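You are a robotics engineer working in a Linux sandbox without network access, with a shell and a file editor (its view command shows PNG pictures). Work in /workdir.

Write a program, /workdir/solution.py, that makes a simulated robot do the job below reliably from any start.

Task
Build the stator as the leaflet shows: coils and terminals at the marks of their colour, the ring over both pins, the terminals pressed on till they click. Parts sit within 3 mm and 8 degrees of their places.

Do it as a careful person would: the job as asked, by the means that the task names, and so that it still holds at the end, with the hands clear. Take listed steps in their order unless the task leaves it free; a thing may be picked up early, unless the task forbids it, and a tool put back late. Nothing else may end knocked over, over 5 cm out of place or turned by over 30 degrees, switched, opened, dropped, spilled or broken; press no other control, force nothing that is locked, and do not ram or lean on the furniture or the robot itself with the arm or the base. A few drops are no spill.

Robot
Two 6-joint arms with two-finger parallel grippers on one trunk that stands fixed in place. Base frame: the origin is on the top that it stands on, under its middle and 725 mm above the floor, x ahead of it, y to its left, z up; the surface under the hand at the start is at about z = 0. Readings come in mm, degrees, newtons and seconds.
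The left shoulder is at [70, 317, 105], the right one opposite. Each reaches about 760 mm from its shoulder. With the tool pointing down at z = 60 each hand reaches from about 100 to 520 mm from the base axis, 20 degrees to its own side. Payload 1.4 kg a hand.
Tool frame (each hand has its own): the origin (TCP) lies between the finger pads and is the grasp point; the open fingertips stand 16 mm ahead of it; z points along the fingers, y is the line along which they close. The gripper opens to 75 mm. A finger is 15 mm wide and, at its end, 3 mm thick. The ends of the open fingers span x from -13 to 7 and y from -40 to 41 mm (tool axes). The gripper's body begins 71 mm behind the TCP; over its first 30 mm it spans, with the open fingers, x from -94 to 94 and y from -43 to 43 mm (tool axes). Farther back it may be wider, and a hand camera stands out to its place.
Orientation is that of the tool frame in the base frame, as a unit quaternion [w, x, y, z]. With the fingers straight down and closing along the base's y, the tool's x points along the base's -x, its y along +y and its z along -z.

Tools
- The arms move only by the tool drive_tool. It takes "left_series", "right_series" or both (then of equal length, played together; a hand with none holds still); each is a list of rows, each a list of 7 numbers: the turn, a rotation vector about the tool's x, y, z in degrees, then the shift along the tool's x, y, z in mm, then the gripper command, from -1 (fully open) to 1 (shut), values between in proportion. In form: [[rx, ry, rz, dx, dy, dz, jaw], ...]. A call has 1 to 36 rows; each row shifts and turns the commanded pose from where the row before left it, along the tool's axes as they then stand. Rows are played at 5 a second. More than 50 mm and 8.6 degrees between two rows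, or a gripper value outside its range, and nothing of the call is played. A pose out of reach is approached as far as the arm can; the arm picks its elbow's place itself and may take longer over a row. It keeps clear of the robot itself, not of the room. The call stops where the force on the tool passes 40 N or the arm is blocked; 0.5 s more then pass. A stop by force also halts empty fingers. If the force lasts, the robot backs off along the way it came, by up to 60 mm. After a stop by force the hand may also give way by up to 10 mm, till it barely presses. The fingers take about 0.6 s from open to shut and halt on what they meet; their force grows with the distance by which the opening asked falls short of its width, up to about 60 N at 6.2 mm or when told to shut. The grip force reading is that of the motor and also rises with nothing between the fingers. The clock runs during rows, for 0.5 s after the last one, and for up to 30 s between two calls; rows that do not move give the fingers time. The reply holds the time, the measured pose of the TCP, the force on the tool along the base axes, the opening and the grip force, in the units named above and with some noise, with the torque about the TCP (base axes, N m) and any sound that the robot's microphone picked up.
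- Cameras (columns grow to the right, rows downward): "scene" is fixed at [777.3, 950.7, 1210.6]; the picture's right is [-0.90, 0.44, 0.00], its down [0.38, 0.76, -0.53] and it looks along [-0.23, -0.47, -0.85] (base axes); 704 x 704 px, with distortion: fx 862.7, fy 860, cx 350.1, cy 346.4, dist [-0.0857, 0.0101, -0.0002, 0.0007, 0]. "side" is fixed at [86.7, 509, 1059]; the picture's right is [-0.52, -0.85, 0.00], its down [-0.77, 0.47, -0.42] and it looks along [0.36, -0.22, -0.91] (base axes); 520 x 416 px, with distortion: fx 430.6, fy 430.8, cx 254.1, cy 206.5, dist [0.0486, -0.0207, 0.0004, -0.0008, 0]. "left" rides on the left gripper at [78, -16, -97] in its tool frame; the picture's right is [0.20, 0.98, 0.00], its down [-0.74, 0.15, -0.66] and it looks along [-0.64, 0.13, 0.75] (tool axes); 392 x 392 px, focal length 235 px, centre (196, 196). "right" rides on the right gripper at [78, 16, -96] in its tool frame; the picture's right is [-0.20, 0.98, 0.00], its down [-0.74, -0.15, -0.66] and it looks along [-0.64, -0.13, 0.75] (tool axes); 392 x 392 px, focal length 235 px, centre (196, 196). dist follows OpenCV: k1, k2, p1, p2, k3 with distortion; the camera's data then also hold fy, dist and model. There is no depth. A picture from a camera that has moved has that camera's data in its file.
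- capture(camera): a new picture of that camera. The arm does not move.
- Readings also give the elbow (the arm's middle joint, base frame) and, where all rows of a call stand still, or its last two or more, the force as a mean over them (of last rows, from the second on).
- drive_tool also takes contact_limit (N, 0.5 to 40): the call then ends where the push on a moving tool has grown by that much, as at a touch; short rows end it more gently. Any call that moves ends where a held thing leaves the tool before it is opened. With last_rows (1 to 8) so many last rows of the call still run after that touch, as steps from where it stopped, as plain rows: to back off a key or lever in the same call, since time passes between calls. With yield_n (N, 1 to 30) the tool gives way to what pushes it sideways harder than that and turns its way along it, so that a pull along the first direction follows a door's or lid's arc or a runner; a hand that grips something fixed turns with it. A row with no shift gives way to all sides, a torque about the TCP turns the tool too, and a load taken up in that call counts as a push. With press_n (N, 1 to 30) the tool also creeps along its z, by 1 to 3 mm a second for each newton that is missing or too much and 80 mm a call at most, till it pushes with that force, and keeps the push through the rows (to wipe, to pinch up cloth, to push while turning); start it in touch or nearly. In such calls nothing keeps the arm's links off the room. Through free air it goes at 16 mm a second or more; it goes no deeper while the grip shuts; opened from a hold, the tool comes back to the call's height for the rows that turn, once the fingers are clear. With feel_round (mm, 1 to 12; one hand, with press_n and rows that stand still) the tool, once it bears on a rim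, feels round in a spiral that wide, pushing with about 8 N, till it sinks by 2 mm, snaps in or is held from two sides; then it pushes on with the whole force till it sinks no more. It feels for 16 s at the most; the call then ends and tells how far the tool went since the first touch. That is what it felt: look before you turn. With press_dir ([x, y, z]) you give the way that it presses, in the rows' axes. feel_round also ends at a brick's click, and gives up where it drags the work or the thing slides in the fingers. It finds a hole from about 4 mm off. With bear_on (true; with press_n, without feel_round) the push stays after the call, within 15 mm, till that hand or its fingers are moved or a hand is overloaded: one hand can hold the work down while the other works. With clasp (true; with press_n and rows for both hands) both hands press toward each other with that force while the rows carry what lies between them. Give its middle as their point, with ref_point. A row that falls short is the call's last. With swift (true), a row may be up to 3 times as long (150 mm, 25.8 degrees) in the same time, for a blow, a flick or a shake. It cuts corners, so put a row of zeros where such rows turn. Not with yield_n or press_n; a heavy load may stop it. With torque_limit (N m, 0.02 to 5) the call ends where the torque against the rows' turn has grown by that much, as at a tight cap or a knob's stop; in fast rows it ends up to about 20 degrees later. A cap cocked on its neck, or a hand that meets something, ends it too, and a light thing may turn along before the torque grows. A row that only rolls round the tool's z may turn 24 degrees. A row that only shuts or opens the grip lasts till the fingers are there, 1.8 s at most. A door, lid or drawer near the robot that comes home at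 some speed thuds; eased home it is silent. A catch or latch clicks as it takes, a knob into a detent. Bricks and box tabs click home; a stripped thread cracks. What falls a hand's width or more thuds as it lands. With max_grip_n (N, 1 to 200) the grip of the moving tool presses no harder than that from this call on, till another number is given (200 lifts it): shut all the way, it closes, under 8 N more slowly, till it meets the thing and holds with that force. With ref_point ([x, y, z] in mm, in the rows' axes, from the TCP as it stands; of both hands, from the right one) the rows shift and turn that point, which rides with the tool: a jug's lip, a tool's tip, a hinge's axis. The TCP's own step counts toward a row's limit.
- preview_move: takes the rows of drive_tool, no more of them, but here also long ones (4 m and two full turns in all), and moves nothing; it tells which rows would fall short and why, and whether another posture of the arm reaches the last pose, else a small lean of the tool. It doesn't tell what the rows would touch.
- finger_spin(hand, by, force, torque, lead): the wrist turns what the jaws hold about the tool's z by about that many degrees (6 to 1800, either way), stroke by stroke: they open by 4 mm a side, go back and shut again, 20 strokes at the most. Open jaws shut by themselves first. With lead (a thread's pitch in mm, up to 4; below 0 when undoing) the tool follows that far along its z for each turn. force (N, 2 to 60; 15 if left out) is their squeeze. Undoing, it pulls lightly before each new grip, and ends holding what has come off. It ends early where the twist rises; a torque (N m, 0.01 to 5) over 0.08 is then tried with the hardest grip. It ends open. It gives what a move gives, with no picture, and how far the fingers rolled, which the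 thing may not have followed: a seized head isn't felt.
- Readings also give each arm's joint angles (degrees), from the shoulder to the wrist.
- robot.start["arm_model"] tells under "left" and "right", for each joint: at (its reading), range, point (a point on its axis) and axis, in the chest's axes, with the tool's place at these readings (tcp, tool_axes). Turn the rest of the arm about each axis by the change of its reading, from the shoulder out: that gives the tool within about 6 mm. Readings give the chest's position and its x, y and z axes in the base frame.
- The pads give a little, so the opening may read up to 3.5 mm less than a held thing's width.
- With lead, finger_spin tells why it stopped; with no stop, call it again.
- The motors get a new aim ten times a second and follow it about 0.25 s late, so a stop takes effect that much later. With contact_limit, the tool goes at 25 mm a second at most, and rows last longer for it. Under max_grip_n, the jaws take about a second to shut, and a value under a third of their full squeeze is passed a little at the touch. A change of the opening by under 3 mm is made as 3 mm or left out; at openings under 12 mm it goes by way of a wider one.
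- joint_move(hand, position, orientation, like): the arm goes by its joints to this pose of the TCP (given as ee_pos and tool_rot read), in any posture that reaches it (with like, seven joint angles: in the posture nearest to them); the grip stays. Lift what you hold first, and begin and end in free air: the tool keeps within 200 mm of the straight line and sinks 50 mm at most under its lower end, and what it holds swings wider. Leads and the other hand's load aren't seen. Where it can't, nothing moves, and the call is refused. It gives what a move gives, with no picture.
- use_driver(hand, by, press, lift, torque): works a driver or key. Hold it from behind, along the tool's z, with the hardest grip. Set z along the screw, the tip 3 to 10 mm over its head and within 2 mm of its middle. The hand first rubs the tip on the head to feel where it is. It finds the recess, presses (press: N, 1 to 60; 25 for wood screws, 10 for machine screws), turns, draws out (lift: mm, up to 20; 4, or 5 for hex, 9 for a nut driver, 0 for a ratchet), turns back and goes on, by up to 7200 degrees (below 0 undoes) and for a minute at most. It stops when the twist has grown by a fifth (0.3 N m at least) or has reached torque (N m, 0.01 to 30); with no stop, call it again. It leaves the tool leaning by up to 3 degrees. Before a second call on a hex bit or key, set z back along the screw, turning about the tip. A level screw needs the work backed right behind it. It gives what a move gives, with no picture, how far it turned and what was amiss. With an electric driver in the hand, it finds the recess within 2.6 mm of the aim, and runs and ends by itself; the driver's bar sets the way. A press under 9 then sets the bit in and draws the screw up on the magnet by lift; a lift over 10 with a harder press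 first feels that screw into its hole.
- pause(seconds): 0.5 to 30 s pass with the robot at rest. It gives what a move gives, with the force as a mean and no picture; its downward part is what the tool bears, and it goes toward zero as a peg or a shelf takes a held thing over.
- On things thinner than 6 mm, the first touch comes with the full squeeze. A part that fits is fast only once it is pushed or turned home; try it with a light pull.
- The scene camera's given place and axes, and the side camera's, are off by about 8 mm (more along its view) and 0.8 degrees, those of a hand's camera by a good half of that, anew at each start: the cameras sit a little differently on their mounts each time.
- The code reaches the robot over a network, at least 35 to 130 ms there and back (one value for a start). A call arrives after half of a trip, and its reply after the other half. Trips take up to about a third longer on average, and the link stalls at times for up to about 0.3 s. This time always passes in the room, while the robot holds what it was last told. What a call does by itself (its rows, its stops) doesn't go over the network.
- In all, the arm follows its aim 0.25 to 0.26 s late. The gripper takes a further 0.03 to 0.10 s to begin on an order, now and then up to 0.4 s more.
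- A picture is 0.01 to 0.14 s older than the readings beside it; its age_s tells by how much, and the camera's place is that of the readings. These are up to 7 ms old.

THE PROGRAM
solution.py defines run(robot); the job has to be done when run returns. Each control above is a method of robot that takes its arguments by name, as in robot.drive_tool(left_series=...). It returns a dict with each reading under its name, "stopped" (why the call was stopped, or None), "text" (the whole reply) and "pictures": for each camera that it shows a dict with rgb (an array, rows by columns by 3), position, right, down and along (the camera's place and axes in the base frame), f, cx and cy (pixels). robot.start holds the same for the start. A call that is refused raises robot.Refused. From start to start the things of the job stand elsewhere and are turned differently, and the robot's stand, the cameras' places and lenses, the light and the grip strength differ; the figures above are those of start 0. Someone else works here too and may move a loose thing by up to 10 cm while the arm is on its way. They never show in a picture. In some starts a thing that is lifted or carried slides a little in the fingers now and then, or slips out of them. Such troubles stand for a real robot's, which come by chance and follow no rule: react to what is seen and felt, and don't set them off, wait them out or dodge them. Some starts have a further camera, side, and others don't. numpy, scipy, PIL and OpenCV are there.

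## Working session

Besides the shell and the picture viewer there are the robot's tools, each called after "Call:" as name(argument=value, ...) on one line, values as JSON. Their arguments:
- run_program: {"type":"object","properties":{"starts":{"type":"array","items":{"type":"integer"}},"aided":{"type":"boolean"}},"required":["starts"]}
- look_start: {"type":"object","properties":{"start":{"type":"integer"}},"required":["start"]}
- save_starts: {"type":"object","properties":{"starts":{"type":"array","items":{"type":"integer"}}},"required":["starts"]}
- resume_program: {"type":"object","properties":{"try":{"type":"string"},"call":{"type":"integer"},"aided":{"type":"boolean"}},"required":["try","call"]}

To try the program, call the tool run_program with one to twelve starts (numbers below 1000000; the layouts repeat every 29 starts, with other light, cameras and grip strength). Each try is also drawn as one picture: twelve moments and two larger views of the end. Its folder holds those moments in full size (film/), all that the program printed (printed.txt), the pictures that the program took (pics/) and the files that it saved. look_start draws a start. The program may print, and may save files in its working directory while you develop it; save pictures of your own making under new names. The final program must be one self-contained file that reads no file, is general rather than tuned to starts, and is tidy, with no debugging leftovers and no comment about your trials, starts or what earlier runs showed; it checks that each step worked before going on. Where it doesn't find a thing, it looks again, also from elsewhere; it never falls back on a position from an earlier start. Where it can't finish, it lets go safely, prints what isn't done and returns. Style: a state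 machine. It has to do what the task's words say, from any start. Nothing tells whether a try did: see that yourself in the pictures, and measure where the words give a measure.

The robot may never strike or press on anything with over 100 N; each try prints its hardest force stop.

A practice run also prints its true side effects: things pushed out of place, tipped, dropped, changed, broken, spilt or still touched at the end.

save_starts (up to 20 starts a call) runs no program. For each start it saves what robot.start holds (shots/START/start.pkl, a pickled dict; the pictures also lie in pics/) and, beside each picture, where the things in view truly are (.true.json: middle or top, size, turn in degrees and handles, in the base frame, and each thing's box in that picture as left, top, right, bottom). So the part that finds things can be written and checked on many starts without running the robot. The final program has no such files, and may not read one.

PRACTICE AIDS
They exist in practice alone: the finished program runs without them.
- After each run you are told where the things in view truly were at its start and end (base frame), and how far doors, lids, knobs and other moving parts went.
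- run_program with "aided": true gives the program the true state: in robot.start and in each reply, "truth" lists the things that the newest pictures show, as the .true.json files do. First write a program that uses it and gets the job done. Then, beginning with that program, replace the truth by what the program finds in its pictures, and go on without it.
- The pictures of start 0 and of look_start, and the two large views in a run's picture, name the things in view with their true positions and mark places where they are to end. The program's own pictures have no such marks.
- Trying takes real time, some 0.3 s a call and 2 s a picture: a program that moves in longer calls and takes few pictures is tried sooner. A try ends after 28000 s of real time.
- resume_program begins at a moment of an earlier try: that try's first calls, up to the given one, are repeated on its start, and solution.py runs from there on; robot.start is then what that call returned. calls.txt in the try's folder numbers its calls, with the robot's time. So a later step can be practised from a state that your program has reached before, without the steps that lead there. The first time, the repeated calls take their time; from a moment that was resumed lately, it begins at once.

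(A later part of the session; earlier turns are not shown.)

Call:
run_program(starts=[184,185,186,187,188,189,190,191,192,193])

```text
start 184: the program ran to its end; ended at 1353 s after 935 calls; force stops 0; side effects: none; picture: runs/045_start184/film.png
truly, at the start (base frame, mm): red coil middle [285.0, -58.0, 31.0], turned -90.0 degrees; red coil middle [445.0, -383.0, 26.0], turned 107.0 degrees; yellow coil middle [289.0, -178.0, 27.0], turned 16.0 degrees; yellow coil middle [235.0, -478.0, 31.0], turned -90.0 degrees; blue coil middle [235.0, -58.0, 31.0], turned -90.0 degrees; blue coil middle [432.0, -531.0, 26.0], turned -6.0 degrees; red coil middle [235.0, -548.0, 31.0], turned -90.0 degrees; red coil middle [235.0, -128.0, 31.0], turned -90.0 degrees; yellow coil middle [296.0, -635.0, 26.0], turned 46.0 degrees; yellow coil middle [451.0, -37.0, 26.0], turned 154.0 degrees; blue coil middle [285.0, -478.0, 31.0], turned -90.0 degrees; blue coil middle [432.0, -145.0, 26.0], turned -160.0 degrees; connection ring middle [217.0, 83.0, 13.0], turned -97.0 degrees; red terminal middle [229.0, -658.0, 8.0], turned 86.0 degrees; yellow terminal middle [183.0, -747.0, 8.0], turned 42.0 degrees; blue terminal middle [402.0, -604.0, 8.0], turned -104.0 degrees
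truly, at the end (base frame, mm): red coil middle [320.0, -248.0, 46.0], turned 90.0 degrees; red coil middle [294.0, -254.0, 46.0], turned 120.0 degrees; yellow coil middle [267.0, -300.0, 46.0], turned 180.0 degrees; yellow coil middle [366.0, -326.0, 46.0], turned -30.0 degrees; blue coil middle [346.0, -255.0, 46.0], turned 60.0 degrees; blue coil middle [275.0, -326.0, 46.0], turned -150.0 degrees; red coil middle [347.0, -346.0, 46.0], turned -60.0 degrees; red coil middle [320.0, -353.0, 46.0], turned -91.0 degrees; yellow coil middle [373.0, -300.0, 46.0], turned 0.0 degrees; yellow coil middle [274.0, -273.0, 46.0], turned 150.0 degrees; blue coil middle [294.0, -346.0, 46.0], turned -120.0 degrees; blue coil middle [365.0, -274.0, 46.0], turned 30.0 degrees; connection ring middle [320.0, -293.0, 84.0], turned -90.0 degrees; red terminal middle [281.0, -268.0, 99.0], turned -102.0 degrees; yellow terminal middle [269.0, -300.0, 99.0], turned -56.0 degrees; blue terminal middle [281.0, -333.0, 99.0], turned 91.0 degrees
Trouble in insert_coil: the yellow coil has slipped out
The stator is built.

start 185: the program ran to its end; ended at 1265 s after 913 calls; force stops 0; side effects: none; picture: runs/045_start185/film.png
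truly, at the start (base frame, mm): red coil middle [182.0, -14.0, 31.0], turned -88.0 degrees; red coil middle [307.0, -377.0, 28.0], turned -124.0 degrees; yellow coil middle [185.0, -83.0, 31.0], turned -88.0 degrees; yellow coil middle [185.0, -428.0, 31.0], turned -90.0 degrees; blue coil middle [132.0, -15.0, 31.0], turned -88.0 degrees; blue coil middle [370.0, -460.0, 26.0], turned 46.0 degrees; red coil middle [185.0, -498.0, 31.0], turned -90.0 degrees; red coil middle [96.0, -69.0, 27.0], turned 14.0 degrees; yellow coil middle [235.0, -498.0, 31.0], turned -90.0 degrees; yellow coil middle [389.0, -19.0, 26.0], turned -31.0 degrees; blue coil middle [235.0, -428.0, 31.0], turned -90.0 degrees; blue coil middle [326.0, -65.0, 26.0], turned -11.0 degrees; connection ring middle [247.0, 152.0, 13.0], turned -103.0 degrees; red terminal middle [108.0, -562.0, 8.0], turned -65.0 degrees; yellow terminal middle [172.0, -586.0, 8.0], turned -84.0 degrees; blue terminal middle [289.0, -635.0, 8.0], turned 176.0 degrees
truly, at the end (base frame, mm): red coil middle [270.0, -197.0, 46.0], turned 89.0 degrees; red coil middle [270.0, -302.0, 46.0], turned -91.0 degrees; yellow coil middle [218.0, -250.0, 46.0], turned 180.0 degrees; yellow coil middle [323.0, -250.0, 46.0], turned 0.0 degrees; blue coil middle [297.0, -205.0, 46.0], turned 60.0 degrees; blue coil middle [316.0, -224.0, 46.0], turned 31.0 degrees; red coil middle [244.0, -205.0, 46.0], turned 121.0 degrees; red coil middle [296.0, -296.0, 46.0], turned -61.0 degrees; yellow coil middle [316.0, -276.0, 46.0], turned -30.0 degrees; yellow coil middle [224.0, -224.0, 46.0], turned 150.0 degrees; blue coil middle [244.0, -295.0, 46.0], turned -120.0 degrees; blue coil middle [225.0, -276.0, 46.0], turned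 -151.0 degrees; connection ring middle [270.0, -244.0, 84.0], turned -90.0 degrees; red terminal middle [231.0, -218.0, 99.0], turned 24.0 degrees; yellow terminal middle [219.0, -251.0, 99.0], turned -81.0 degrees; blue terminal middle [231.0, -283.0, 99.0], turned -58.0 degrees
The stator is built.

start 186: the program ran to its end; ended at 3044 s after 1866 calls; force stops 0; side effects: none; picture: runs/045_start186/film.png
truly, at the start (base frame, mm): red coil middle [159.0, -130.0, 31.0], turned -45.0 degrees; red coil middle [535.0, -285.0, 26.0], turned -136.0 degrees; yellow coil middle [208.0, -179.0, 31.0], turned -45.0 degrees; yellow coil middle [339.0, -413.0, 26.0], turned -22.0 degrees; blue coil middle [123.0, -166.0, 31.0], turned -45.0 degrees; blue coil middle [592.0, -377.0, 26.0], turned 144.0 degrees; red coil middle [341.0, -585.0, 26.0], turned 41.0 degrees; red coil middle [173.0, -215.0, 31.0], turned -45.0 degrees; yellow coil middle [518.0, -468.0, 31.0], turned -45.0 degrees; yellow coil middle [259.0, -44.0, 26.0], turned 36.0 degrees; blue coil middle [468.0, -419.0, 31.0], turned -45.0 degrees; blue coil middle [333.0, -92.0, 26.0], turned -143.0 degrees; connection ring middle [195.0, 75.0, 13.0], turned 136.0 degrees; red terminal middle [501.0, -662.0, 8.0], turned -105.0 degrees; yellow terminal middle [541.0, -580.0, 8.0], turned -12.0 degrees; blue terminal middle [630.0, -451.0, 8.0], turned 44.0 degrees
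truly, at the end (base frame, mm): red coil middle [405.0, -306.0, 46.0], turned -45.0 degrees; red coil middle [419.0, -282.0, 46.0], turned -15.0 degrees; yellow coil middle [331.0, -306.0, 46.0], turned -136.0 degrees; yellow coil middle [317.0, -282.0, 46.0], turned -164.0 degrees; blue coil middle [382.0, -320.0, 46.0], turned -75.0 degrees; blue coil middle [382.0, -218.0, 46.0], turned 75.0 degrees; red coil middle [330.0, -232.0, 46.0], turned 134.0 degrees; red coil middle [317.0, -255.0, 46.0], turned 165.0 degrees; yellow coil middle [418.0, -255.0, 46.0], turned 16.0 degrees; yellow coil middle [405.0, -232.0, 46.0], turned 45.0 degrees; blue coil middle [354.0, -218.0, 46.0], turned 105.0 degrees; blue coil middle [354.0, -319.0, 46.0], turned -105.0 degrees; connection ring middle [363.0, -264.0, 84.0], turned -45.0 degrees; red terminal middle [317.0, -273.0, 99.0], turned 148.0 degrees; yellow terminal middle [332.0, -305.0, 99.0], turned -131.0 degrees; blue terminal middle [364.0, -320.0, 99.0], turned 128.0 degrees
Trouble in fetch: the blue coil isn't where it was
The stator is built.

start 187: the program ran to its end; ended at 1332 s after 969 calls; force stops 0; side effects: none; picture: runs/045_start187/film.png
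truly, at the start (base frame, mm): red coil middle [197.0, -32.0, 31.0], turned -45.0 degrees; red coil middle [487.0, -260.0, 27.0], turned -26.0 degrees; yellow coil middle [247.0, -82.0, 31.0], turned -45.0 degrees; yellow coil middle [334.0, -360.0, 26.0], turned -133.0 degrees; blue coil middle [101.0, -125.0, 18.0], turned 33.0 degrees; blue coil middle [584.0, -282.0, 26.0], turned -7.0 degrees; red coil middle [235.0, -437.0, 26.0], turned 74.0 degrees; red coil middle [158.0, -263.0, 26.0], turned 61.0 degrees; yellow coil middle [518.0, -398.0, 31.0], turned -45.0 degrees; yellow coil middle [233.0, 3.0, 31.0], turned -45.0 degrees; blue coil middle [432.0, -307.0, 27.0], turned 138.0 degrees; blue coil middle [282.0, -47.0, 31.0], turned -45.0 degrees; connection ring middle [105.0, 125.0, 13.0], turned -20.0 degrees; red terminal middle [427.0, -578.0, 8.0], turned -161.0 degrees; yellow terminal middle [616.0, -463.0, 8.0], turned -21.0 degrees; blue terminal middle [578.0, -487.0, 8.0], turned -101.0 degrees
truly, at the end (base frame, mm): red coil middle [419.0, -211.0, 46.0], turned -15.0 degrees; red coil middle [405.0, -235.0, 46.0], turned -45.0 degrees; yellow coil middle [317.0, -212.0, 46.0], turned -165.0 degrees; yellow coil middle [405.0, -160.0, 46.0], turned 45.0 degrees; blue coil middle [381.0, -248.0, 46.0], turned -75.0 degrees; blue coil middle [355.0, -147.0, 46.0], turned 107.0 degrees; red coil middle [317.0, -184.0, 46.0], turned 165.0 degrees; red coil middle [330.0, -161.0, 46.0], turned 135.0 degrees; yellow coil middle [418.0, -185.0, 46.0], turned 15.0 degrees; yellow coil middle [331.0, -235.0, 46.0], turned -135.0 degrees; blue coil middle [382.0, -147.0, 46.0], turned 75.0 degrees; blue coil middle [354.0, -249.0, 46.0],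 turned -104.0 degrees; connection ring middle [363.0, -193.0, 84.0], turned -45.0 degrees; red terminal middle [317.0, -202.0, 99.0], turned 146.0 degrees; yellow terminal middle [332.0, -234.0, 99.0], turned -166.0 degrees; blue terminal middle [364.0, -248.0, 99.0], turned -72.0 degrees
The stator is built.

start 188: the program ran to its end; ended at 2048 s after 1385 calls; force stops 0; side effects: none; picture: runs/045_start188/film.png
truly, at the start (base frame, mm): red coil middle [516.0, 390.0, 31.0], turned -135.0 degrees; red coil middle [356.0, 20.0, 26.0], turned 10.0 degrees; yellow coil middle [466.0, 341.0, 31.0], turned -135.0 degrees; yellow coil middle [182.0, 133.0, 31.0], turned -135.0 degrees; blue coil middle [481.0, 425.0, 31.0], turned -135.0 degrees; blue coil middle [203.0, 12.0, 31.0], turned -135.0 degrees; red coil middle [133.0, 83.0, 31.0], turned -135.0 degrees; red coil middle [431.0, 376.0, 31.0], turned -135.0 degrees; yellow coil middle [168.0, 48.0, 31.0], turned -135.0 degrees; yellow coil middle [616.0, 417.0, 26.0], turned -65.0 degrees; blue coil middle [217.0, 97.0, 31.0], turned -135.0 degrees; blue coil middle [545.0, 289.0, 27.0], turned 120.0 degrees; connection ring middle [742.0, 509.0, 13.0], turned -170.0 degrees; red terminal middle [-50.0, 193.0, 8.0], turned 133.0 degrees; yellow terminal middle [57.0, 86.0, 14.0], turned -128.0 degrees; blue terminal middle [276.0, -49.0, 8.0], turned -34.0 degrees
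truly, at the end (base frame, mm): red coil middle [405.0, 235.0, 46.0], turned 46.0 degrees; red coil middle [381.0, 249.0, 46.0], turned 74.0 degrees; yellow coil middle [381.0, 147.0, 46.0], turned -75.0 degrees; yellow coil middle [405.0, 160.0, 46.0], turned -44.0 degrees; blue coil middle [317.0, 185.0, 46.0], turned -165.0 degrees; blue coil middle [419.0, 185.0, 46.0], turned -15.0 degrees; red coil middle [330.0, 161.0, 46.0], turned -134.0 degrees; red coil middle [354.0, 147.0, 46.0], turned -105.0 degrees; yellow coil middle [331.0, 235.0, 46.0], turned 135.0 degrees; yellow coil middle [354.0, 249.0, 46.0], turned 105.0 degrees; blue coil middle [317.0, 212.0, 46.0], turned 166.0 degrees; blue coil middle [419.0, 211.0, 46.0], turned 15.0 degrees; connection ring middle [373.0, 202.0, 84.0], turned -135.0 degrees; red terminal middle [364.0, 248.0, 99.0], turned 92.0 degrees; yellow terminal middle [332.0, 234.0, 99.0], turned 21.0 degrees; blue terminal middle [380.0, -42.0, 7.0], turned -157.0 degrees
ck_up: the blue coil isn't gripped
Trouble in fetch: the blue coil isn't where it was
Trouble in set_down: the blue coil has slipped out
Trouble in set_down: the ring isn't where it was
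Trouble in make_room: there is no way to take the blue coil
Trouble in fetch: the blue terminal isn't where it was
Trouble in fetch: the blue terminal isn't where it was
Trouble in make_room: there is no way to take the blue terminal
Trouble in make_room: there is no way to take the blue terminal
Trouble in make_room: there is no way to take the blue terminal
Trouble in make_room: there is no way to take the blue terminal
Trouble in make_room: there is no way to take the blue terminal
Trouble in make_room: there is no way to take the blue terminal
Trouble in make_room: there is no way to take the blue terminal
Trouble in make_room: there is no way to take the blue terminal
Trouble in make_room: there is no way to take the blue terminal
Trouble in make_room: there is no way to take the blue terminal
Trouble in make_room: there is no way to take the blue terminal
Trouble in make_room: there is no way to take the blue terminal
Trouble in make_room: there is no way to take the blue terminal
Trouble in make_room: there is no way to take the blue terminal
Trouble in make_room: there is no way to take the blue terminal
Trouble in make_room: there is no way to take the blue terminal
Trouble in make_room: there is no way to take the blue terminal
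Trouble in make_room: there is no way to take the blue terminal
Trouble in make_room: there is no way to take the blue terminal
Trouble in make_room: there is no way to take the blue terminal
Trouble in make_room: there is no way to take the blue terminal
Trouble in make_room: there is no way to take the blue terminal
Trouble in make_room: there is no way to take the blue terminal
Trouble in make_room: there is no way to take the blue terminal
Trouble in make_room: there is no way to take the blue terminal
Trouble in make_room: there is no way to take the blue terminal
Trouble in make_room: there is no way to take the blue terminal
Trouble in make_room: there is no way to take the blue terminal
Trouble in make_room: there is no way to take the blue terminal
Trouble in make_room: there is no way to take the blue terminal
Trouble in make_room: there is no way to take the blue terminal
Trouble in make_room: there is no way to take the blue terminal
Trouble in fetch: the blue terminal isn't where it was
Not done: 1 x blue terminal not in place

start 189: the program ran to its end; ended at 1118 s after 791 calls; force stops 0; side effects: none; picture: runs/045_start189/film.png
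truly, at the start (base frame, mm): red coil middle [185.0, -8.0, 31.0], turned -90.0 degrees; red coil middle [312.0, -423.0, 26.0], turned 45.0 degrees; yellow coil middle [185.0, -78.0, 31.0], turned -90.0 degrees; yellow coil middle [135.0, -428.0, 31.0], turned -90.0 degrees; blue coil middle [135.0, -8.0, 31.0], turned -90.0 degrees; blue coil middle [243.0, -569.0, 26.0], turned 153.0 degrees; red coil middle [135.0, -498.0, 31.0], turned -90.0 degrees; red coil middle [41.0, -111.0, 26.0], turned 21.0 degrees; yellow coil middle [185.0, -498.0, 31.0], turned -90.0 degrees; yellow coil middle [326.0, -33.0, 26.0], turned 61.0 degrees; blue coil middle [207.0, -371.0, 27.0], turned 122.0 degrees; blue coil middle [310.0, -109.0, 26.0], turned 65.0 degrees; connection ring middle [181.0, 171.0, 13.0], turned -174.0 degrees; red terminal middle [169.0, -638.0, 8.0], turned 109.0 degrees; yellow terminal middle [174.0, -557.0, 8.0], turned -14.0 degrees; blue terminal middle [374.0, -599.0, 8.0], turned -18.0 degrees
truly, at the end (base frame, mm): red coil middle [220.0, -302.0, 46.0], turned -90.0 degrees; red coil middle [194.0, -205.0, 46.0], turned 120.0 degrees; yellow coil middle [167.0, -250.0, 46.0], turned -180.0 degrees; yellow coil middle [175.0, -223.0, 46.0], turned 151.0 degrees; blue coil middle [175.0, -276.0, 46.0], turned -150.0 degrees; blue coil middle [194.0, -295.0, 46.0], turned -120.0 degrees; red coil middle [220.0, -197.0, 46.0], turned 90.0 degrees; red coil middle [246.0, -295.0, 46.0], turned -59.0 degrees; yellow coil middle [272.0, -250.0, 46.0], turned 0.0 degrees; yellow coil middle [265.0, -276.0, 46.0], turned -30.0 degrees; blue coil middle [265.0, -223.0, 46.0], turned 30.0 degrees; blue coil middle [246.0, -204.0, 46.0], turned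 59.0 degrees; connection ring middle [221.0, -243.0, 84.0], turned -90.0 degrees; red terminal middle [181.0, -217.0, 99.0], turned 168.0 degrees; yellow terminal middle [170.0, -250.0, 99.0], turned -44.0 degrees; blue terminal middle [181.0, -283.0, 99.0], turned -67.0 degrees
The stator is built.

start 190: the program ran to its end; ended at 1383 s after 1016 calls; force stops 0; side effects: none; picture: runs/045_start190/film.png
truly, at the start (base frame, mm): red coil middle [171.0, -122.0, 31.0], turned -45.0 degrees; red coil middle [532.0, -315.0, 26.0], turned 76.0 degrees; yellow coil middle [221.0, -171.0, 31.0], turned -45.0 degrees; yellow coil middle [265.0, -387.0, 26.0], turned -110.0 degrees; blue coil middle [136.0, -157.0, 31.0], turned -45.0 degrees; blue coil middle [618.0, -320.0, 26.0], turned 41.0 degrees; red coil middle [483.0, -504.0, 31.0], turned -45.0 degrees; red coil middle [215.0, -256.0, 26.0], turned 26.0 degrees; yellow coil middle [518.0, -468.0, 31.0], turned -45.0 degrees; yellow coil middle [207.0, -87.0, 31.0], turned -45.0 degrees; blue coil middle [432.0, -368.0, 26.0], turned 136.0 degrees; blue coil middle [296.0, -61.0, 26.0], turned 161.0 degrees; connection ring middle [119.0, 93.0, 13.0], turned -17.0 degrees; red terminal middle [539.0, -594.0, 8.0], turned -98.0 degrees; yellow terminal middle [647.0, -451.0, 8.0], turned -46.0 degrees; blue terminal middle [687.0, -302.0, 8.0], turned -122.0 degrees
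truly, at the end (base frame, mm): red coil middle [405.0, -306.0, 46.0], turned -45.0 degrees; red coil middle [330.0, -232.0, 46.0], turned 134.0 degrees; yellow coil middle [331.0, -306.0, 46.0], turned -136.0 degrees; yellow coil middle [318.0, -283.0, 46.0], turned -168.0 degrees; blue coil middle [354.0, -319.0, 46.0], turned -105.0 degrees; blue coil middle [381.0, -320.0, 46.0], turned -75.0 degrees; red coil middle [419.0, -283.0, 46.0], turned -14.0 degrees; red coil middle [317.0, -255.0, 46.0], turned 165.0 degrees; yellow coil middle [405.0, -231.0, 46.0], turned 46.0 degrees; yellow coil middle [418.0, -255.0, 46.0], turned 15.0 degrees; blue coil middle [382.0, -218.0, 46.0], turned 76.0 degrees; blue coil middle [355.0, -218.0, 46.0], turned 107.0 degrees; connection ring middle [363.0, -263.0, 84.0], turned -45.0 degrees; red terminal middle [317.0, -273.0, 99.0], turned 149.0 degrees; yellow terminal middle [332.0, -304.0, 99.0], turned -147.0 degrees; blue terminal middle [363.0, -319.0, 99.0], turned 157.0 degrees
Trouble in set_down: the blue terminal isn't where it was
The stator is built.

start 191: the program ran to its end; ended at 1317 s after 966 calls; force stops 0; side effects: none; picture: runs/045_start191/film.png
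truly, at the start (base frame, mm): red coil middle [285.0, -58.0, 31.0], turned -90.0 degrees; red coil middle [338.0, -489.0, 31.0], turned -91.0 degrees; yellow coil middle [285.0, -128.0, 31.0], turned -90.0 degrees; yellow coil middle [228.0, -437.0, 23.0], turned -91.0 degrees; blue coil middle [235.0, -58.0, 31.0], turned -90.0 degrees; blue coil middle [337.0, -559.0, 31.0], turned -91.0 degrees; red coil middle [49.0, -504.0, 26.0], turned 138.0 degrees; red coil middle [159.0, -246.0, 26.0], turned 60.0 degrees; yellow coil middle [246.0, -635.0, 18.0], turned -145.0 degrees; yellow coil middle [410.0, -80.0, 26.0], turned 50.0 degrees; blue coil middle [278.0, -436.0, 23.0], turned -88.0 degrees; blue coil middle [423.0, -149.0, 26.0], turned 96.0 degrees; connection ring middle [234.0, 99.0, 13.0], turned -143.0 degrees; red terminal middle [313.0, -714.0, 8.0], turned 38.0 degrees; yellow terminal middle [147.0, -643.0, 8.0], turned 67.0 degrees; blue terminal middle [443.0, -613.0, 8.0], turned 25.0 degrees
truly, at the end (base frame, mm): red coil middle [319.0, -247.0, 46.0], turned 89.0 degrees; red coil middle [346.0, -345.0, 46.0], turned -60.0 degrees; yellow coil middle [268.0, -300.0, 46.0], turned -180.0 degrees; yellow coil middle [365.0, -326.0, 46.0], turned -29.0 degrees; blue coil middle [294.0, -346.0, 46.0], turned -120.0 degrees; blue coil middle [275.0, -326.0, 46.0], turned -150.0 degrees; red coil middle [320.0, -353.0, 46.0], turned -90.0 degrees; red coil middle [294.0, -255.0, 46.0], turned 120.0 degrees; yellow coil middle [275.0, -273.0, 46.0], turned 150.0 degrees; yellow coil middle [373.0, -300.0, 46.0], turned 0.0 degrees; blue coil middle [366.0, -274.0, 46.0], turned 31.0 degrees; blue coil middle [346.0, -254.0, 46.0], turned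 59.0 degrees; connection ring middle [320.0, -293.0, 84.0], turned -90.0 degrees; red terminal middle [281.0, -267.0, 99.0], turned -108.0 degrees; yellow terminal middle [269.0, -300.0, 99.0], turned 154.0 degrees; blue terminal middle [281.0, -332.0, 99.0], turned 76.0 degrees
The stator is built.

start 192: the program ran to its end; ended at 1293 s after 970 calls; force stops 0; side effects: none; picture: runs/045_start192/film.png
truly, at the start (base frame, mm): red coil middle [155.0, -56.0, 26.0], turned -163.0 degrees; red coil middle [391.0, -457.0, 26.0], turned -111.0 degrees; yellow coil middle [284.0, -178.0, 27.0], turned 166.0 degrees; yellow coil middle [186.0, -365.0, 26.0], turned -171.0 degrees; blue coil middle [235.0, -58.0, 31.0], turned -90.0 degrees; blue coil middle [381.0, -536.0, 27.0], turned 105.0 degrees; red coil middle [169.0, -424.0, 26.0], turned -169.0 degrees; red coil middle [152.0, -202.0, 26.0], turned -108.0 degrees; yellow coil middle [275.0, -592.0, 27.0], turned 83.0 degrees; yellow coil middle [518.0, -135.0, 26.0], turned -137.0 degrees; blue coil middle [285.0, -478.0, 31.0], turned -90.0 degrees; blue coil middle [371.0, -171.0, 27.0], turned 109.0 degrees; connection ring middle [194.0, 111.0, 13.0], turned -155.0 degrees; red terminal middle [105.0, -659.0, 8.0], turned 146.0 degrees; yellow terminal middle [217.0, -706.0, 8.0], turned 109.0 degrees; blue terminal middle [264.0, -648.0, 8.0], turned 47.0 degrees
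truly, at the end (base frame, mm): red coil middle [293.0, -254.0, 46.0], turned 120.0 degrees; red coil middle [346.0, -345.0, 46.0], turned -60.0 degrees; yellow coil middle [373.0, -300.0, 46.0], turned 0.0 degrees; yellow coil middle [267.0, -300.0, 46.0], turned -180.0 degrees; blue coil middle [274.0, -326.0, 46.0], turned -150.0 degrees; blue coil middle [346.0, -254.0, 46.0], turned 60.0 degrees; red coil middle [320.0, -247.0, 46.0], turned 90.0 degrees; red coil middle [320.0, -353.0, 46.0], turned -89.0 degrees; yellow coil middle [275.0, -273.0, 46.0], turned 151.0 degrees; yellow coil middle [365.0, -326.0, 46.0], turned -30.0 degrees; blue coil middle [293.0, -345.0, 46.0], turned -120.0 degrees; blue coil middle [365.0, -274.0, 46.0], turned 30.0 degrees; connection ring middle [320.0, -293.0, 84.0], turned -90.0 degrees; red terminal middle [281.0, -267.0, 99.0], turned 100.0 degrees; yellow terminal middle [269.0, -299.0, 99.0], turned 109.0 degrees; blue terminal middle [281.0, -332.0, 99.0], turned 64.0 degrees
Trouble in set_down: the blue terminal has slipped out
The stator is built.

start 193: the program ran to its end; ended at 1414 s after 1031 calls; force stops 0; side effects: none; picture: runs/045_start193/film.png
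truly, at the start (base frame, mm): red coil middle [285.0, -58.0, 31.0], turned -90.0 degrees; red coil middle [352.0, -478.0, 31.0], turned -94.0 degrees; yellow coil middle [285.0, -128.0, 31.0], turned -90.0 degrees; yellow coil middle [135.0, -469.0, 26.0], turned 54.0 degrees; blue coil middle [235.0, -58.0, 31.0], turned -90.0 degrees; blue coil middle [348.0, -548.0, 31.0], turned -94.0 degrees; red coil middle [178.0, -605.0, 26.0], turned 79.0 degrees; red coil middle [158.0, -206.0, 26.0], turned -109.0 degrees; yellow coil middle [298.0, -545.0, 31.0], turned -94.0 degrees; yellow coil middle [335.0, -58.0, 31.0], turned -90.0 degrees; blue coil middle [302.0, -475.0, 31.0], turned -94.0 degrees; blue coil middle [359.0, -175.0, 26.0], turned 3.0 degrees; connection ring middle [345.0, 119.0, 13.0], turned 153.0 degrees; red terminal middle [190.0, -690.0, 8.0], turned 125.0 degrees; yellow terminal middle [248.0, -720.0, 8.0], turned -90.0 degrees; blue terminal middle [281.0, -619.0, 8.0], turned -75.0 degrees
truly, at the end (base frame, mm): red coil middle [321.0, -352.0, 46.0], turned -92.0 degrees; red coil middle [347.0, -346.0, 46.0], turned -61.0 degrees; yellow coil middle [366.0, -326.0, 46.0], turned -30.0 degrees; yellow coil middle [373.0, -300.0, 46.0], turned 0.0 degrees; blue coil middle [347.0, -254.0, 46.0], turned 60.0 degrees; blue coil middle [294.0, -346.0, 46.0], turned -121.0 degrees; red coil middle [294.0, -255.0, 46.0], turned 120.0 degrees; red coil middle [320.0, -247.0, 46.0], turned 90.0 degrees; yellow coil middle [275.0, -273.0, 46.0], turned 150.0 degrees; yellow coil middle [267.0, -300.0, 46.0], turned -180.0 degrees; blue coil middle [366.0, -274.0, 46.0], turned 30.0 degrees; blue coil middle [274.0, -326.0, 46.0],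 turned -150.0 degrees; connection ring middle [320.0, -293.0, 84.0], turned -90.0 degrees; red terminal middle [281.0, -267.0, 99.0], turned -64.0 degrees; yellow terminal middle [269.0, -300.0, 99.0], turned 6.0 degrees; blue terminal middle [281.0, -332.0, 99.0], turned -88.0 degrees
Trouble in insert_coil: the blue coil has slipped out
Trouble in insert_coil: the blue coil has slipped out
Trouble in set_down: the yellow terminal has slipped out
The stator is built.
```

```bash
cd /workdir; uniq -c runs/045_start188/printed.txt; ls runs/045_start188 runs/045_start188/film; ls runs/045_start188/pics | grep png | tail -3; tail -30 runs/045_start188/calls.txt | cut -c1-150
```

```text
      1 Trouble in insert_coil: the blue coil has slipped out
      1 Trouble in pick_up: the blue coil isn't gripped
      1 Trouble in fetch: the blue coil isn't where it was
      1 Trouble in set_down: the blue coil has slipped out
      1 Trouble in set_down: the ring isn't where it was
      1 Trouble in make_room: there is no way to take the blue coil
      2 Trouble in fetch: the blue terminal isn't where it was
     32 Trouble in make_room: there is no way to take the blue terminal
      1 Trouble in fetch: the blue terminal isn't where it was
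      1 Not done: 1 x blue terminal not in place
runs/045_start188:
calls.txt
film
film.png
pics
printed.txt
solution.py

runs/045_start188/film:
00_0s.png
01_59s.png
02_150s.png
03_236s.png
04_368s.png
05_570s.png
06_801s.png
07_1019s.png
08_1255s.png
09_1511s.png
10_1773s.png
11_2048s.png
985_left.png
994_left.png
999_left.png
1356 2011.8 s pause
1357 2011.9 s capture
1358 2013.0 s preview_move
1359 2014.9 s drive_tool
1360 2015.2 s preview_move
1361 2016.8 s drive_tool
1362 2017.9 s pause
1363 2018.0 s capture
1364 2019.3 s preview_move
1365 2021.0 s drive_tool
1366 2021.3 s preview_move
1367 2022.5 s drive_tool
1368 2023.6 s pause
1369 2023.7 s capture
1370 2025.0 s preview_move
1371 2026.8 s drive_tool
1372 2027.1 s preview_move
1373 2028.5 s drive_tool
1374 2029.5 s pause
1375 2029.6 s capture
1376 2032.2 s preview_move
1377 2034.0 s drive_tool
1378 2034.5 s preview_move
1379 2041.5 s drive_tool
1380 2042.6 s pause
1381 2042.7 s capture
1382 2044.1 s preview_move
1383 2044.9 s drive_tool
1384 2045.1 s preview_move
1385 2048.5 s drive_tool
```

View /workdir/runs/045_start188/film.png

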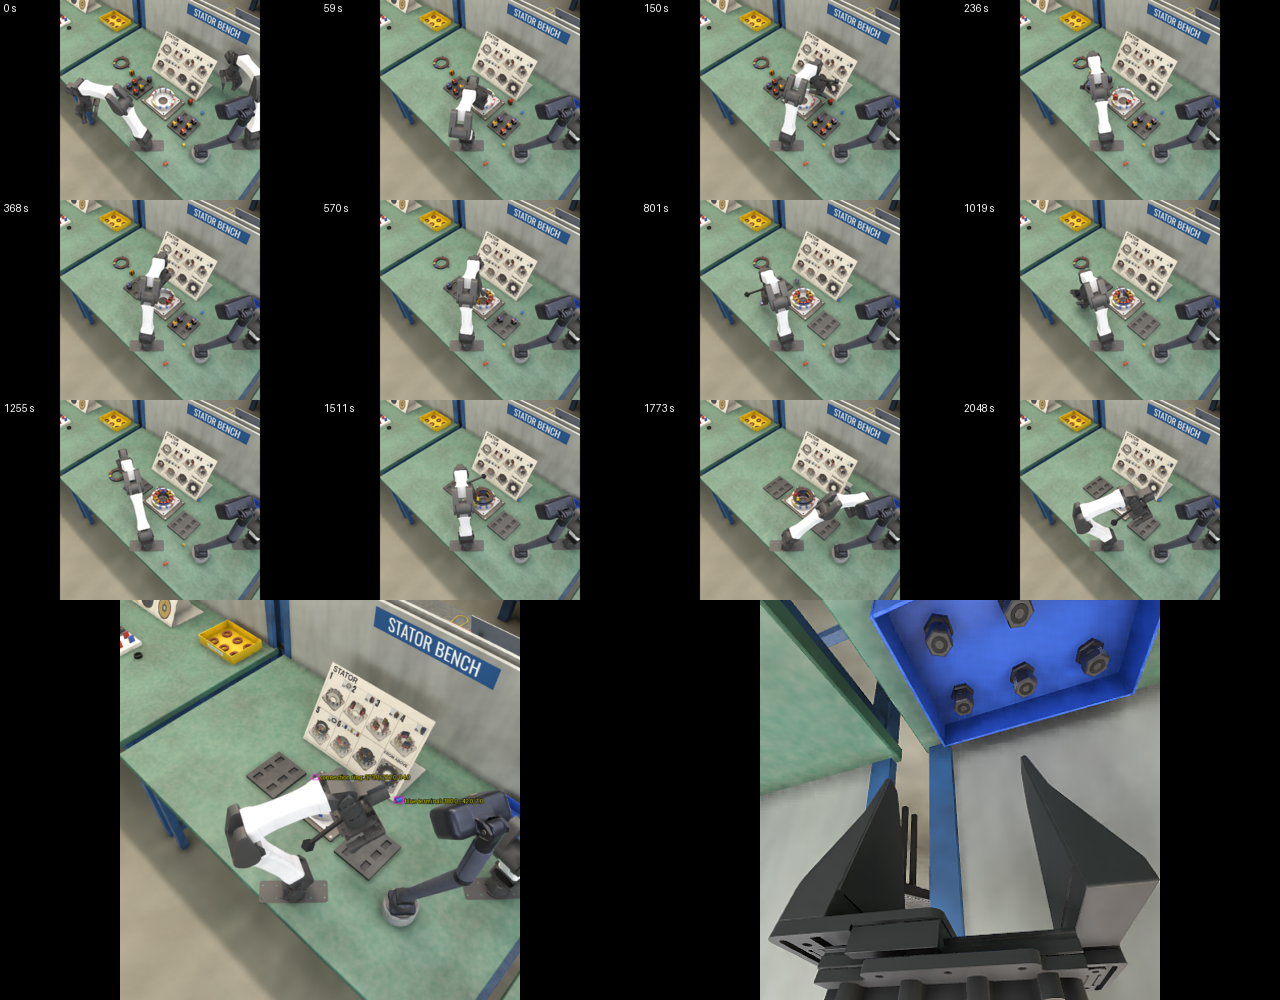

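```bash
cd /workdir; cat src/i_planning.py
```

```text
# ---------------------------------------------------------------------------------------------- planning


def skin(corners, spacing):
    """Points along the edges of a block."""
    return Shape([(corners, DARK)], spacing).edges[:, 0]


def tube(start, end, radius):
    start, end = np.array(start, float), np.array(end, float)
    across = np.linalg.svd([end - start])[2][1:]
    rim = np.array([polar(radius, angle)[:2] for angle in range(0, 360, 45)]) @ across
    return (np.linspace(start, end, int(norm(end - start) / 22) + 2)[:, None] + rim).reshape(-1, 3)


@lru_cache(None)
def tip_points(width):
    return np.vstack([skin(corners, 3) for corners, _ in finger_shape(width).blocks[::3]])


@lru_cache(None)
def hand_points(width):
    """The hand without its fingertips, with the camera on its stalk on either side."""
    fins = [skin(corners, 10) for index, (corners, _) in enumerate(finger_shape(width).blocks) if index % 3]
    heels = [skin(box(-92, 8, side * width / 2, side * (width / 2 + 25), -70, -51), 14) for side in (-1, 1)]
    return np.vstack([*fins, *heels, skin(box(-96, 14, -46, 46, -101, -64), 14),
                      tube([-44, 0, -100], [-44, 0, -190], 34),
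                      tube([-10, 0, -135], [70, 0, -105], 14), tube([78, -30, -100], [78, 30, -100], 20)])


# The forearm, and the wrist with the motor that stands out from it.
LINK_POINTS = {2: np.vstack([tube([0, 0, 0], [40, 0, 60], 40), tube([40, 0, 60], [245, 0, 60], 36)]),
               3: np.vstack([tube([0, 0, 20], [0, 0, -95], 38), tube([40, 0, -74], [100, 0, -74], 36),
                             tube([99, 0, -74], [100, 0, -74], 16)])}

# The robot keeps balls about its hand (middle and radius in the left tool's frame) off the cores of both feet and of
# the arm's shoulder and upper arm (middle and half size in their own frames).
HAND_BALLS = np.array([[78, -16, -122, 57], [0, 37, -4, 49], [0, -40, 1, 45], [-3, 51, -61, 52], [-6, -43, -58, 60],
                       [-53, 0, -66, 101]])
BODY_CORES = np.array([[[1, 0, -94], [4, 74, 31]]] * 2 + [[[4, -4, -2], [24, 0, 7]], [[-8, 5, 146], [17, 0, 134]]])


def self_depth(arm, joints, load=None):
    """How deep the hand and the points of its load dip into the robot's own room; barred postures count as such too."""
    links, mirror = link_poses(arm.base, joints), [1, np.sign(arm.base[1]), 1]
    balls = np.c_[HAND_BALLS[:, :3] * mirror, HAND_BALLS[:, 3]]
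    balls = balls if load is None else np.vstack([balls, np.c_[load, np.full(len(load), 40)]])
    depths = [20 - 4 * norm((joints - barred) * [1, 1, 1, 0.5, 0.5, 0.3], axis=-1) for barred in arm.barred]
    for frame, (middle, half) in zip((shift(arm.base * [1, -1, 1]), shift(arm.base), *links), BODY_CORES):
        poses = shift(-middle * mirror) @ inverse(frame) @ links[-1] @ TOOL
        local = balls[:, :3] @ np.swapaxes(poses[..., :3, :3], -1, -2) + poses[..., None, :3, 3]
        depths.append((balls[:, 3] - norm((abs(local) - half).clip(0), axis=-1)).max(-1))
    return np.max(depths, 0)


def arm_depth(arm, obstacles, joints, width, level):
    """How deep the arm without its fingertips dips into the obstacles."""
    links = link_poses(arm.base, joints)
    depths = [obstacles.depth(links[link], own, 3) + 10 for link, own in LINK_POINTS.items()]
    return np.max([*depths, obstacles.depth(arm.hand_pose(joints), hand_points(round(width)), level) + 3 * level], 0)


def front_points(width, load):
    return np.vstack([tip_points(round(width))[::3], *([] if load is None else [load])])


def travel_depths(arm, obstacles, joints, width, load):
    """How deep the arm and its load dip into each of the margins that are kept in travel, along the last axis."""
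    hand, links = arm.hand_pose(joints), link_poses(arm.base, joints)
    front, rest = front_points(width, load), hand_points(round(width))
    depths = [obstacles.depth(hand, points, level) + 14 for points in (front, rest) for level in (1, 2, 3)]
    depths += [obstacles.depth(links[link], own, 3) + 14 for link, own in LINK_POINTS.items()]
    return np.stack([*depths, self_depth(arm, joints, load) + 18], -1)


def flying_height(arm, joints, width, load):
    upward = arm.hand_pose(joints)[..., 2, :]
    return (upward[..., :3] @ front_points(width, load).T).min(-1) + upward[..., 3]


# A height that clears even the parts that aren't known, and the shoulder, elbow and wrist angles of some high postures,
# of which the first takes the least room.
CRUISE = 68
FOLDS = np.array([[-28, 105, 86], [-14, 106, 84], [4, 88, 84], [-15, 85, 70], [-10, 60, 80]])


def plan_path(arm, obstacles, goal, width, load, leeway, swerves):
    """A path of joint angles to the goal that is as clear as its ends but for the leeway, or None.

    It leads by way of raised postures; each of the swerves shifts one of these, for a further posture.
    """
    start = arm.aim
    ends = np.array([start, goal])
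    end_depths = travel_depths(arm, obstacles, ends, width, load).clip(0)
    end_heights = flying_height(arm, ends, width, load)
    end_places = arm.hand_pose(ends)[:, None, :2, 3]

    @lru_cache(None)
    def clear(a, b):
        line = np.linspace(stops[a], stops[b], int(abs(stops[b] - stops[a]) @ [0.7, 0.7, 0.7, 0.5, 0.5, 0.2]) + 2)
        slopes = end_heights[:, None] + 0.5 * norm(arm.hand_pose(line)[:, :2, 3] - end_places, axis=-1) - 5
        return ((flying_height(arm, line, width, load) > slopes.min(0).clip(None, CRUISE)).all()
                and (travel_depths(arm, obstacles, line, width, load)
                     < np.maximum(end_depths[0] * (a == 0), end_depths[1] * (b == 1)) + leeway).all())

    def lifted(joints):
        straight = [arm.joints_for(raised(arm.hand_pose(joints), height)) for height in (25, 55, 90)]
        return straight + [joints - [0, *lift, 0, 0] for lift in ([4, 2, 0], [10, 4, -4], [18, 8, -5])]

    stops = [start, goal, *lifted(start), *lifted(goal)]
    stops += [np.array([end[0], *fold, 0, roll]) for end in (start, goal) for fold in FOLDS
              for roll in (end[5], (start[5] + goal[5]) / 2)]
    stops += [joints + swerve for joints, swerve in zip(itertools.cycle(stops[2:]), swerves)]
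    stops = stops[:2] + [joints for joints in stops[2:] if slack(joints) > 1
                         and (travel_depths(arm, obstacles, joints, width, load) < end_depths.min(0) + leeway).all()]
    queue, done = [(0, 0, [0])], set()
    while queue:
        _, length, path = heapq.heappop(queue)
        last = path[-1]
        if last not in done and (last == 0 or clear(path[-2], last)):
            if last == 1:
                return [stops[index] for index in path[1:]]
            done.add(last)
            for index in set(range(len(stops))) - done:
                step, rest = (norm((stops[index] - stops[other]) * [1, 1, 1, 1, 1, 0.5]) for other in (last, 1))
                heapq.heappush(queue, (length + step + 3 + rest, length + step + 3, path + [index]))
    return None


@dataclass(eq=False)
class Grasp:
    """The hand's pose in a part's frame, the part's width there, and what speaks against it."""
    pose: np.ndarray
    width: float
    cost: float
    final: bool


def pinches(point, closing, towards, leans, depth, width, cost=0.0, final=()):
    """Grasps that shut along closing on a point, depth from the tips; they point at towards, leaned about closing."""
    grasps = []
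    for lean, flip in itertools.product(leans, (1, -1)):
        pose = shift(point)
        along = apply(turn(lean * np.array(closing)), towards)
        pose[:3, :3] = np.transpose([np.cross(flip * np.array(closing), along), flip * np.array(closing), along])
        grasps.append(Grasp(pose @ shift([-0.6, 0, depth - 16]), width, cost, lean in final))
    return grasps


@lru_cache(None)
def grasps_of(kind):
    """All ways to hold a part; it can be fitted with the final ones."""
    if kind == "terminal":
        return (pinches([0, 0, 0.5], Y, -Z, (0, 12), 4.5, 15, final=(0, 12))
                + pinches([0, 0, 0.5], Y, -Z, (45, 50, 55, 65, 75, 90, 105, 115, 125, 135), 3.5, 15)
                + pinches([0, 0, 0], Z, -X, (0,), 4, 28, 2))
    if kind == "ring":
        grasps = [grasp for angle in range(-240, 91, 15) if not 30 < angle % 360 < 150
                  for grasp in pinches(polar(51, angle, 6.5), polar(1, angle), -Z, (0, -15, 15, -28, 28, -40, 40), 4,
                                       22, abs(angle + 75) / 40, (0, -15, 15) if abs(angle + 75) < 50 else ())]
        # A finger that leans far toward its heel would land on the ring.
        return [grasp for grasp in grasps if grasp.pose[2, 0] < 0.3]
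    around = range(-180, 180, 15)
    return (pinches([-5.2, 0, 21.5], X, -Z, range(-60, 61, 10), 5, 18.6, final=(-10, 0, 10))
            + pinches([3.1, 0, 20.5], Y, -Z, range(-40, 41, 10), 5, 28.8, 1.5)
            + pinches([0, 0, 4], X, -Z, [lean for lean in around if 40 < abs(lean) < 140], 5, 35, 1)
            + pinches([9, 0, 4], Y, -Z, [lean for lean in around if 40 < abs(lean) < 140], 5, 32.6, 1)
            + pinches([-5.2, 0, -21.5], X, Z, range(-45, 46, 15), 4, 18.6, 1)
            + pinches([-13.5, 0, 0], Y, X, range(-45, 46, 15), 3, 21, 2)
            + pinches([3.1, 0, 0], Y, X, range(-45, 46, 15), 2, 29, 3)
            + pinches([3.1, 0, 0], Z, X, around[::2], 3, 51, 3))


# How high the hand hovers over a grasp, and by how much it is wider than the part there.
HOVER, SPARE = 32, 14


def grasp_costs(arm, obstacles, poses, grasps, spare=SPARE):
    """The cost of each grasp on a part in each pose, with the fingers spare mm wider; infinite where it can't be."""
    hands = poses[:, None] @ np.array([grasp.pose for grasp in grasps])
    leans = np.degrees(np.arccos(np.clip(-hands[..., 2, 2], -1, 1)))
    costs = (leans / 35) ** 2 + 20 * ramp(abs(hands[..., 2, 1]), 0.3, 0.7) + [grasp.cost for grasp in grasps]
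    costs[(leans > 80) | (abs(hands[..., 2, 1]) > 0.7)] = np.inf
    some = np.isfinite(costs)
    joints, room, crowding = np.zeros((*costs.shape, 6)), np.zeros(costs.shape), np.zeros(costs.shape)
    joints[some], hovering = arm.joints_for(hands[some]), arm.joints_for(raised(hands[some], HOVER))
    room[some] = np.minimum(slack(joints[some]), slack(hovering) + 1)
    crowding[some] = np.maximum(self_depth(arm, joints[some]), self_depth(arm, hovering))
    costs += np.where((room > 3) & (crowding < 8), ramp(room, 10, 3) + 10 * ramp(crowding, -25, 8) ** 3, np.inf)
    widths = np.array([round(grasp.width + spare) for grasp in grasps])
    for width in set(widths):
        some = np.isfinite(costs) & (widths == width)
        if some.any():
            tips = [obstacles.depth(hands[some], tip_points(width), level) for level in (0, 1, 2)]
            rest = [arm_depth(arm, obstacles, joints[some], width, level) for level in (1, 2)]
            costs[some] += np.where((tips[0] > 1) | (rest[0] > 0), np.inf,
                                    2 * (tips[1] > 1) + 0.5 * (tips[2] > 1) + 3 * (rest[1] > 0))
    return costs


@dataclass
class Move:
    """Bring a part with a grasp to a pose, which is the goal of that index or else a stop on the way.

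    Hand and opening say how the fingers come down on the part.
    """
    grasp: Grasp
    pose: np.ndarray
    goal: int
    cost: float
    hand: np.ndarray = None
    opening: float = 0.0


def handiness(world, arm, obstacles, part):
    """For each cell of the bench: the room that a part has there, its distance from the arm, and how handy it is."""
    reach = norm(world.cells[..., :2] - arm.base[:2], axis=-1)
    standing = cv2.resize(obstacles.maps[0], reach.shape[::-1], interpolation=cv2.INTER_AREA) > 1
    needed = 80 if part.kind == "ring" else 26
    room = GROUND_CELL * cv2.distanceTransform(world.bare() & ~standing, cv2.DIST_L2, 5) - needed
    return room, reach, np.minimum(room, 70) + np.minimum(world.inland(), 180) / 3 - abs(reach - 320) / 5


def free_spots(world, arm, obstacles, part, count=6):
    """Bare places within easy reach where a part can be set down, spread over the bench."""
    room, reach, merit = handiness(world, arm, obstacles, part)
    swing = np.degrees(np.arctan2(*(world.cells[..., k] - arm.base[k] for k in (1, 0))))
    merit -= norm(world.cells - world.housing[:3, 3], axis=-1) / 12
    merit[(room < 10) | (reach < 200) | (reach > 480) | (abs(swing) > 125)] = -np.inf
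    spots = []
    while len(spots) < count and np.isfinite(merit.max()):
        spots.append(world.cells.reshape(-1, 3)[merit.argmax()])
        merit[norm(world.cells - spots[-1], axis=-1) < 70] = -np.inf
    return spots


def plan_move(world, arm, part, goals, direct=True, detours=True, favourite=None):
    """The first move of the cheapest way, with three stops at most, to bring a part to one of the goals; or None."""
    obstacles, grasps = Obstacles(world, part), grasps_of(part.kind)
    alike = part.pose @ spin(2, np.arange(0, 360, 10.0) if part.kind == "terminal" else np.zeros(1))
    hands = alike[:, None] @ np.array([grasp.pose for grasp in grasps])
    on_top = raised(alike, max(0, -part.lowest))
    wide, narrow = (grasp_costs(arm, obstacles, on_top, grasps, spare) for spare in (SPARE, SPARE / 2))
    starts = np.minimum(wide, narrow + 6) + np.arccos(np.clip(hands[..., :3, 0] @ arm.pose[:3, 0], -1, 1)) / 20
    misgivings = [sum((failed is grasp) + (failed.width == grasp.width) for failed in part.failed_grasps)
                  for grasp in grasps]
    start = starts.min(0) + 1.5 * np.subtract(misgivings, [grasp is favourite for grasp in grasps])
    ends = grasp_costs(arm, obstacles, goals, grasps, 5) + [0 if grasp.final else np.inf for grasp in grasps]
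    goal, grasp = np.unravel_index((start + ends).argmin(), ends.shape)
    pose, cost = goals[goal], start[grasp] + ends[goal, grasp] if direct else np.inf
    spots = free_spots(world, arm, obstacles, part) if detours and cost > 5 and np.isfinite(start.min()) else []
    if spots:
        ups = {"coil": [Z, *([] if part.pose[2, 2] > 0.9 else [part.pose[2, :3], *RESTS["coil"][1][:4]])],
               "terminal": [[0.16, 0, 1], X], "ring": [Z]}[part.kind]
        stops = np.array([[resting(part.shape, up, spot, range(0, 360, 20)) for spot in spots] for up in ups])
        leaving = grasp_costs(arm, obstacles, stops.reshape(-1, 4, 4), grasps) + 2
        taking = leaving.reshape(*stops.shape[:3], -1).copy()
        if part.kind == "terminal":
            taking[0] = taking[0].min(1, keepdims=True)
        taking = taking.reshape(leaving.shape)
        onward = (taking + ends.min(0)).min(1)
        for _ in range(2):
            onward = np.minimum(onward, (taking + (leaving + onward[:, None]).min(0)).min(1))
        totals = start + leaving + onward[:, None]
        if totals.min() < cost:
            stop, grasp = np.unravel_index(totals.argmin(), totals.shape)
            goal, pose, cost = None, stops.reshape(-1, 4, 4)[stop], totals.min()
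    chosen = starts[:, grasp].argmin(), grasp
    opening = grasps[grasp].width + (SPARE if wide[chosen] < narrow[chosen] + 6 else SPARE / 2)
    return Move(grasps[grasp], pose, goal, cost, hands[chosen], opening) if np.isfinite(cost) else None


def plan_rest(world, arm, part, grasp):
    """A move that sets the held part down on a bare place, or None."""
    obstacles = Obstacles(world, part)
    ups = [up for group in RESTS[part.kind] for up in group]
    ups += [part.pose[2, :3] * [1, 1, 0]] if part.kind == "terminal" else []
    stops = [resting(part.shape, up, spot, range(0, 360, 20)) for spot in free_spots(world, arm, obstacles, part)
             for up in ups if norm(up) > 0.5]
    if stops:
        stops = np.vstack(stops)
        costs = grasp_costs(arm, obstacles, stops, [grasp], 6)[:, 0] + 2 * (1 - stops[:, 2, 2])
        if np.isfinite(costs.min()):
            return Move(grasp, stops[costs.argmin()], None, costs.min())
    return None


RAKES = np.array([turn(yaw * Z) @ turn(-lean * Y) @ turn(roll * Z) @ FLIP @ shift([-0.6, 0, -16])
                  for lean in (*range(-20, 30, 10), *range(30, 67, 4)) for roll in range(-90, 91, 30)
                  for yaw in (-10, 0, 10)])


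def plan_stroke(arm, obstacles, others, part, stroke):
    """The hand's pose behind a part from which the shut fingertips can make the stroke, or None."""
    away = -stroke / norm(stroke)
    crest = part.place * [1, 1, 0] - 40 * (part.kind == "ring") * away
    steps = np.arange(4, 41, 3)
    hands = np.vstack([shift(crest + step * away) @ turn(bearing(part.place - arm.base) * Z) @ RAKES for step in steps])
    hands[:, 2, 3] += obstacles.depth(hands, tip_points(0), 1).clip(0) + 3.5
    tips, shifts = (hands @ [0.6, 0, 16, 1])[:, 2], np.array([shift(share * stroke) for share in (0, 0.5, 1)])
    joints = arm.joints_for(shifts[:, None] @ hands)
    low = tips < apply(part.pose, part.shape.middles)[:, 2].min() + 11
    keep = low & (slack(joints).min(0) > 1.5) & (self_depth(arm, joints).max(0) < -4)
    if keep.any():
        keep[keep] = ((arm_depth(arm, obstacles, joints[0, keep], 0, 1) < 0)
                      & (arm_depth(arm, others, joints[1:, keep], 0, 1).max(0) < 0))
    costs = np.where(keep, tips + abs(np.repeat(steps, len(RAKES)) - 26) / 12 + 6 * (1 + hands[:, 2, 2]), np.inf)
    return hands[costs.argmin()] if keep.any() else None


def plan_drag(world, arm, part):
    """The hand's pose and the stroke that rake a part to a handier place, or None."""
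    obstacles, others = Obstacles(world), Obstacles(world, part)
    _, reach, merit = handiness(world, arm, others, part)
    merit -= 2 * (abs(reach - 350) - 130).clip(0)
    strokes = []
    for angle in bearing(part.place - arm.base) + np.arange(0, 360, 15):
        steps = np.array([polar(length, angle) for length in range(20, 121 if part.kind == "ring" else 71, 10)])
        depths = others.depth(np.array([shift(step) @ part.pose for step in steps]), part.shape.edges[::6, 0], 1)
        steps = steps[:np.argmax(np.r_[depths, 99] > 5)]
        if len(steps):
            gains = at_cells(merit, part.place + steps) - at_cells(merit, part.place)
            strokes += [(gains.max(), steps[gains.argmax()])] if gains.max() > 0 else []
    for _, stroke in sorted(strokes, key=lambda item: -item[0]):
        hand = plan_stroke(arm, obstacles, others, part, stroke)
        if hand is not None:
            return hand, stroke
    return None


def slot_pose(slot):
    """A coil's pose in the housing's frame."""
    return turn(30 * slot * Z) @ shift([52.6, 0, FLOOR + 25.5])


def post_pose(colour):
    """A terminal's pose in the ring's frame."""
    return shift(polar(51, POSTS[colour], POST_TOP - COIL_TOP + 2))


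def idle_blocks(arm):
    """The parts of an arm that stands still, grown by what its readings may be off."""
    links = link_poses(arm.base, arm.aim)
    points = {0: tube([0, 0, -105], [10, 0, 0], 48), 1: tube([0, 0, 0], [0, 0, 264], 42), **LINK_POINTS}
    hand = apply(arm.hand_pose(arm.aim), hand_points(round(arm.span)))
    hand = np.vstack([hand + polar(12, angle, 8) for angle in range(0, 360, 90)])
    return [apply(links[link], own) for link, own in points.items()] + [hand]
```

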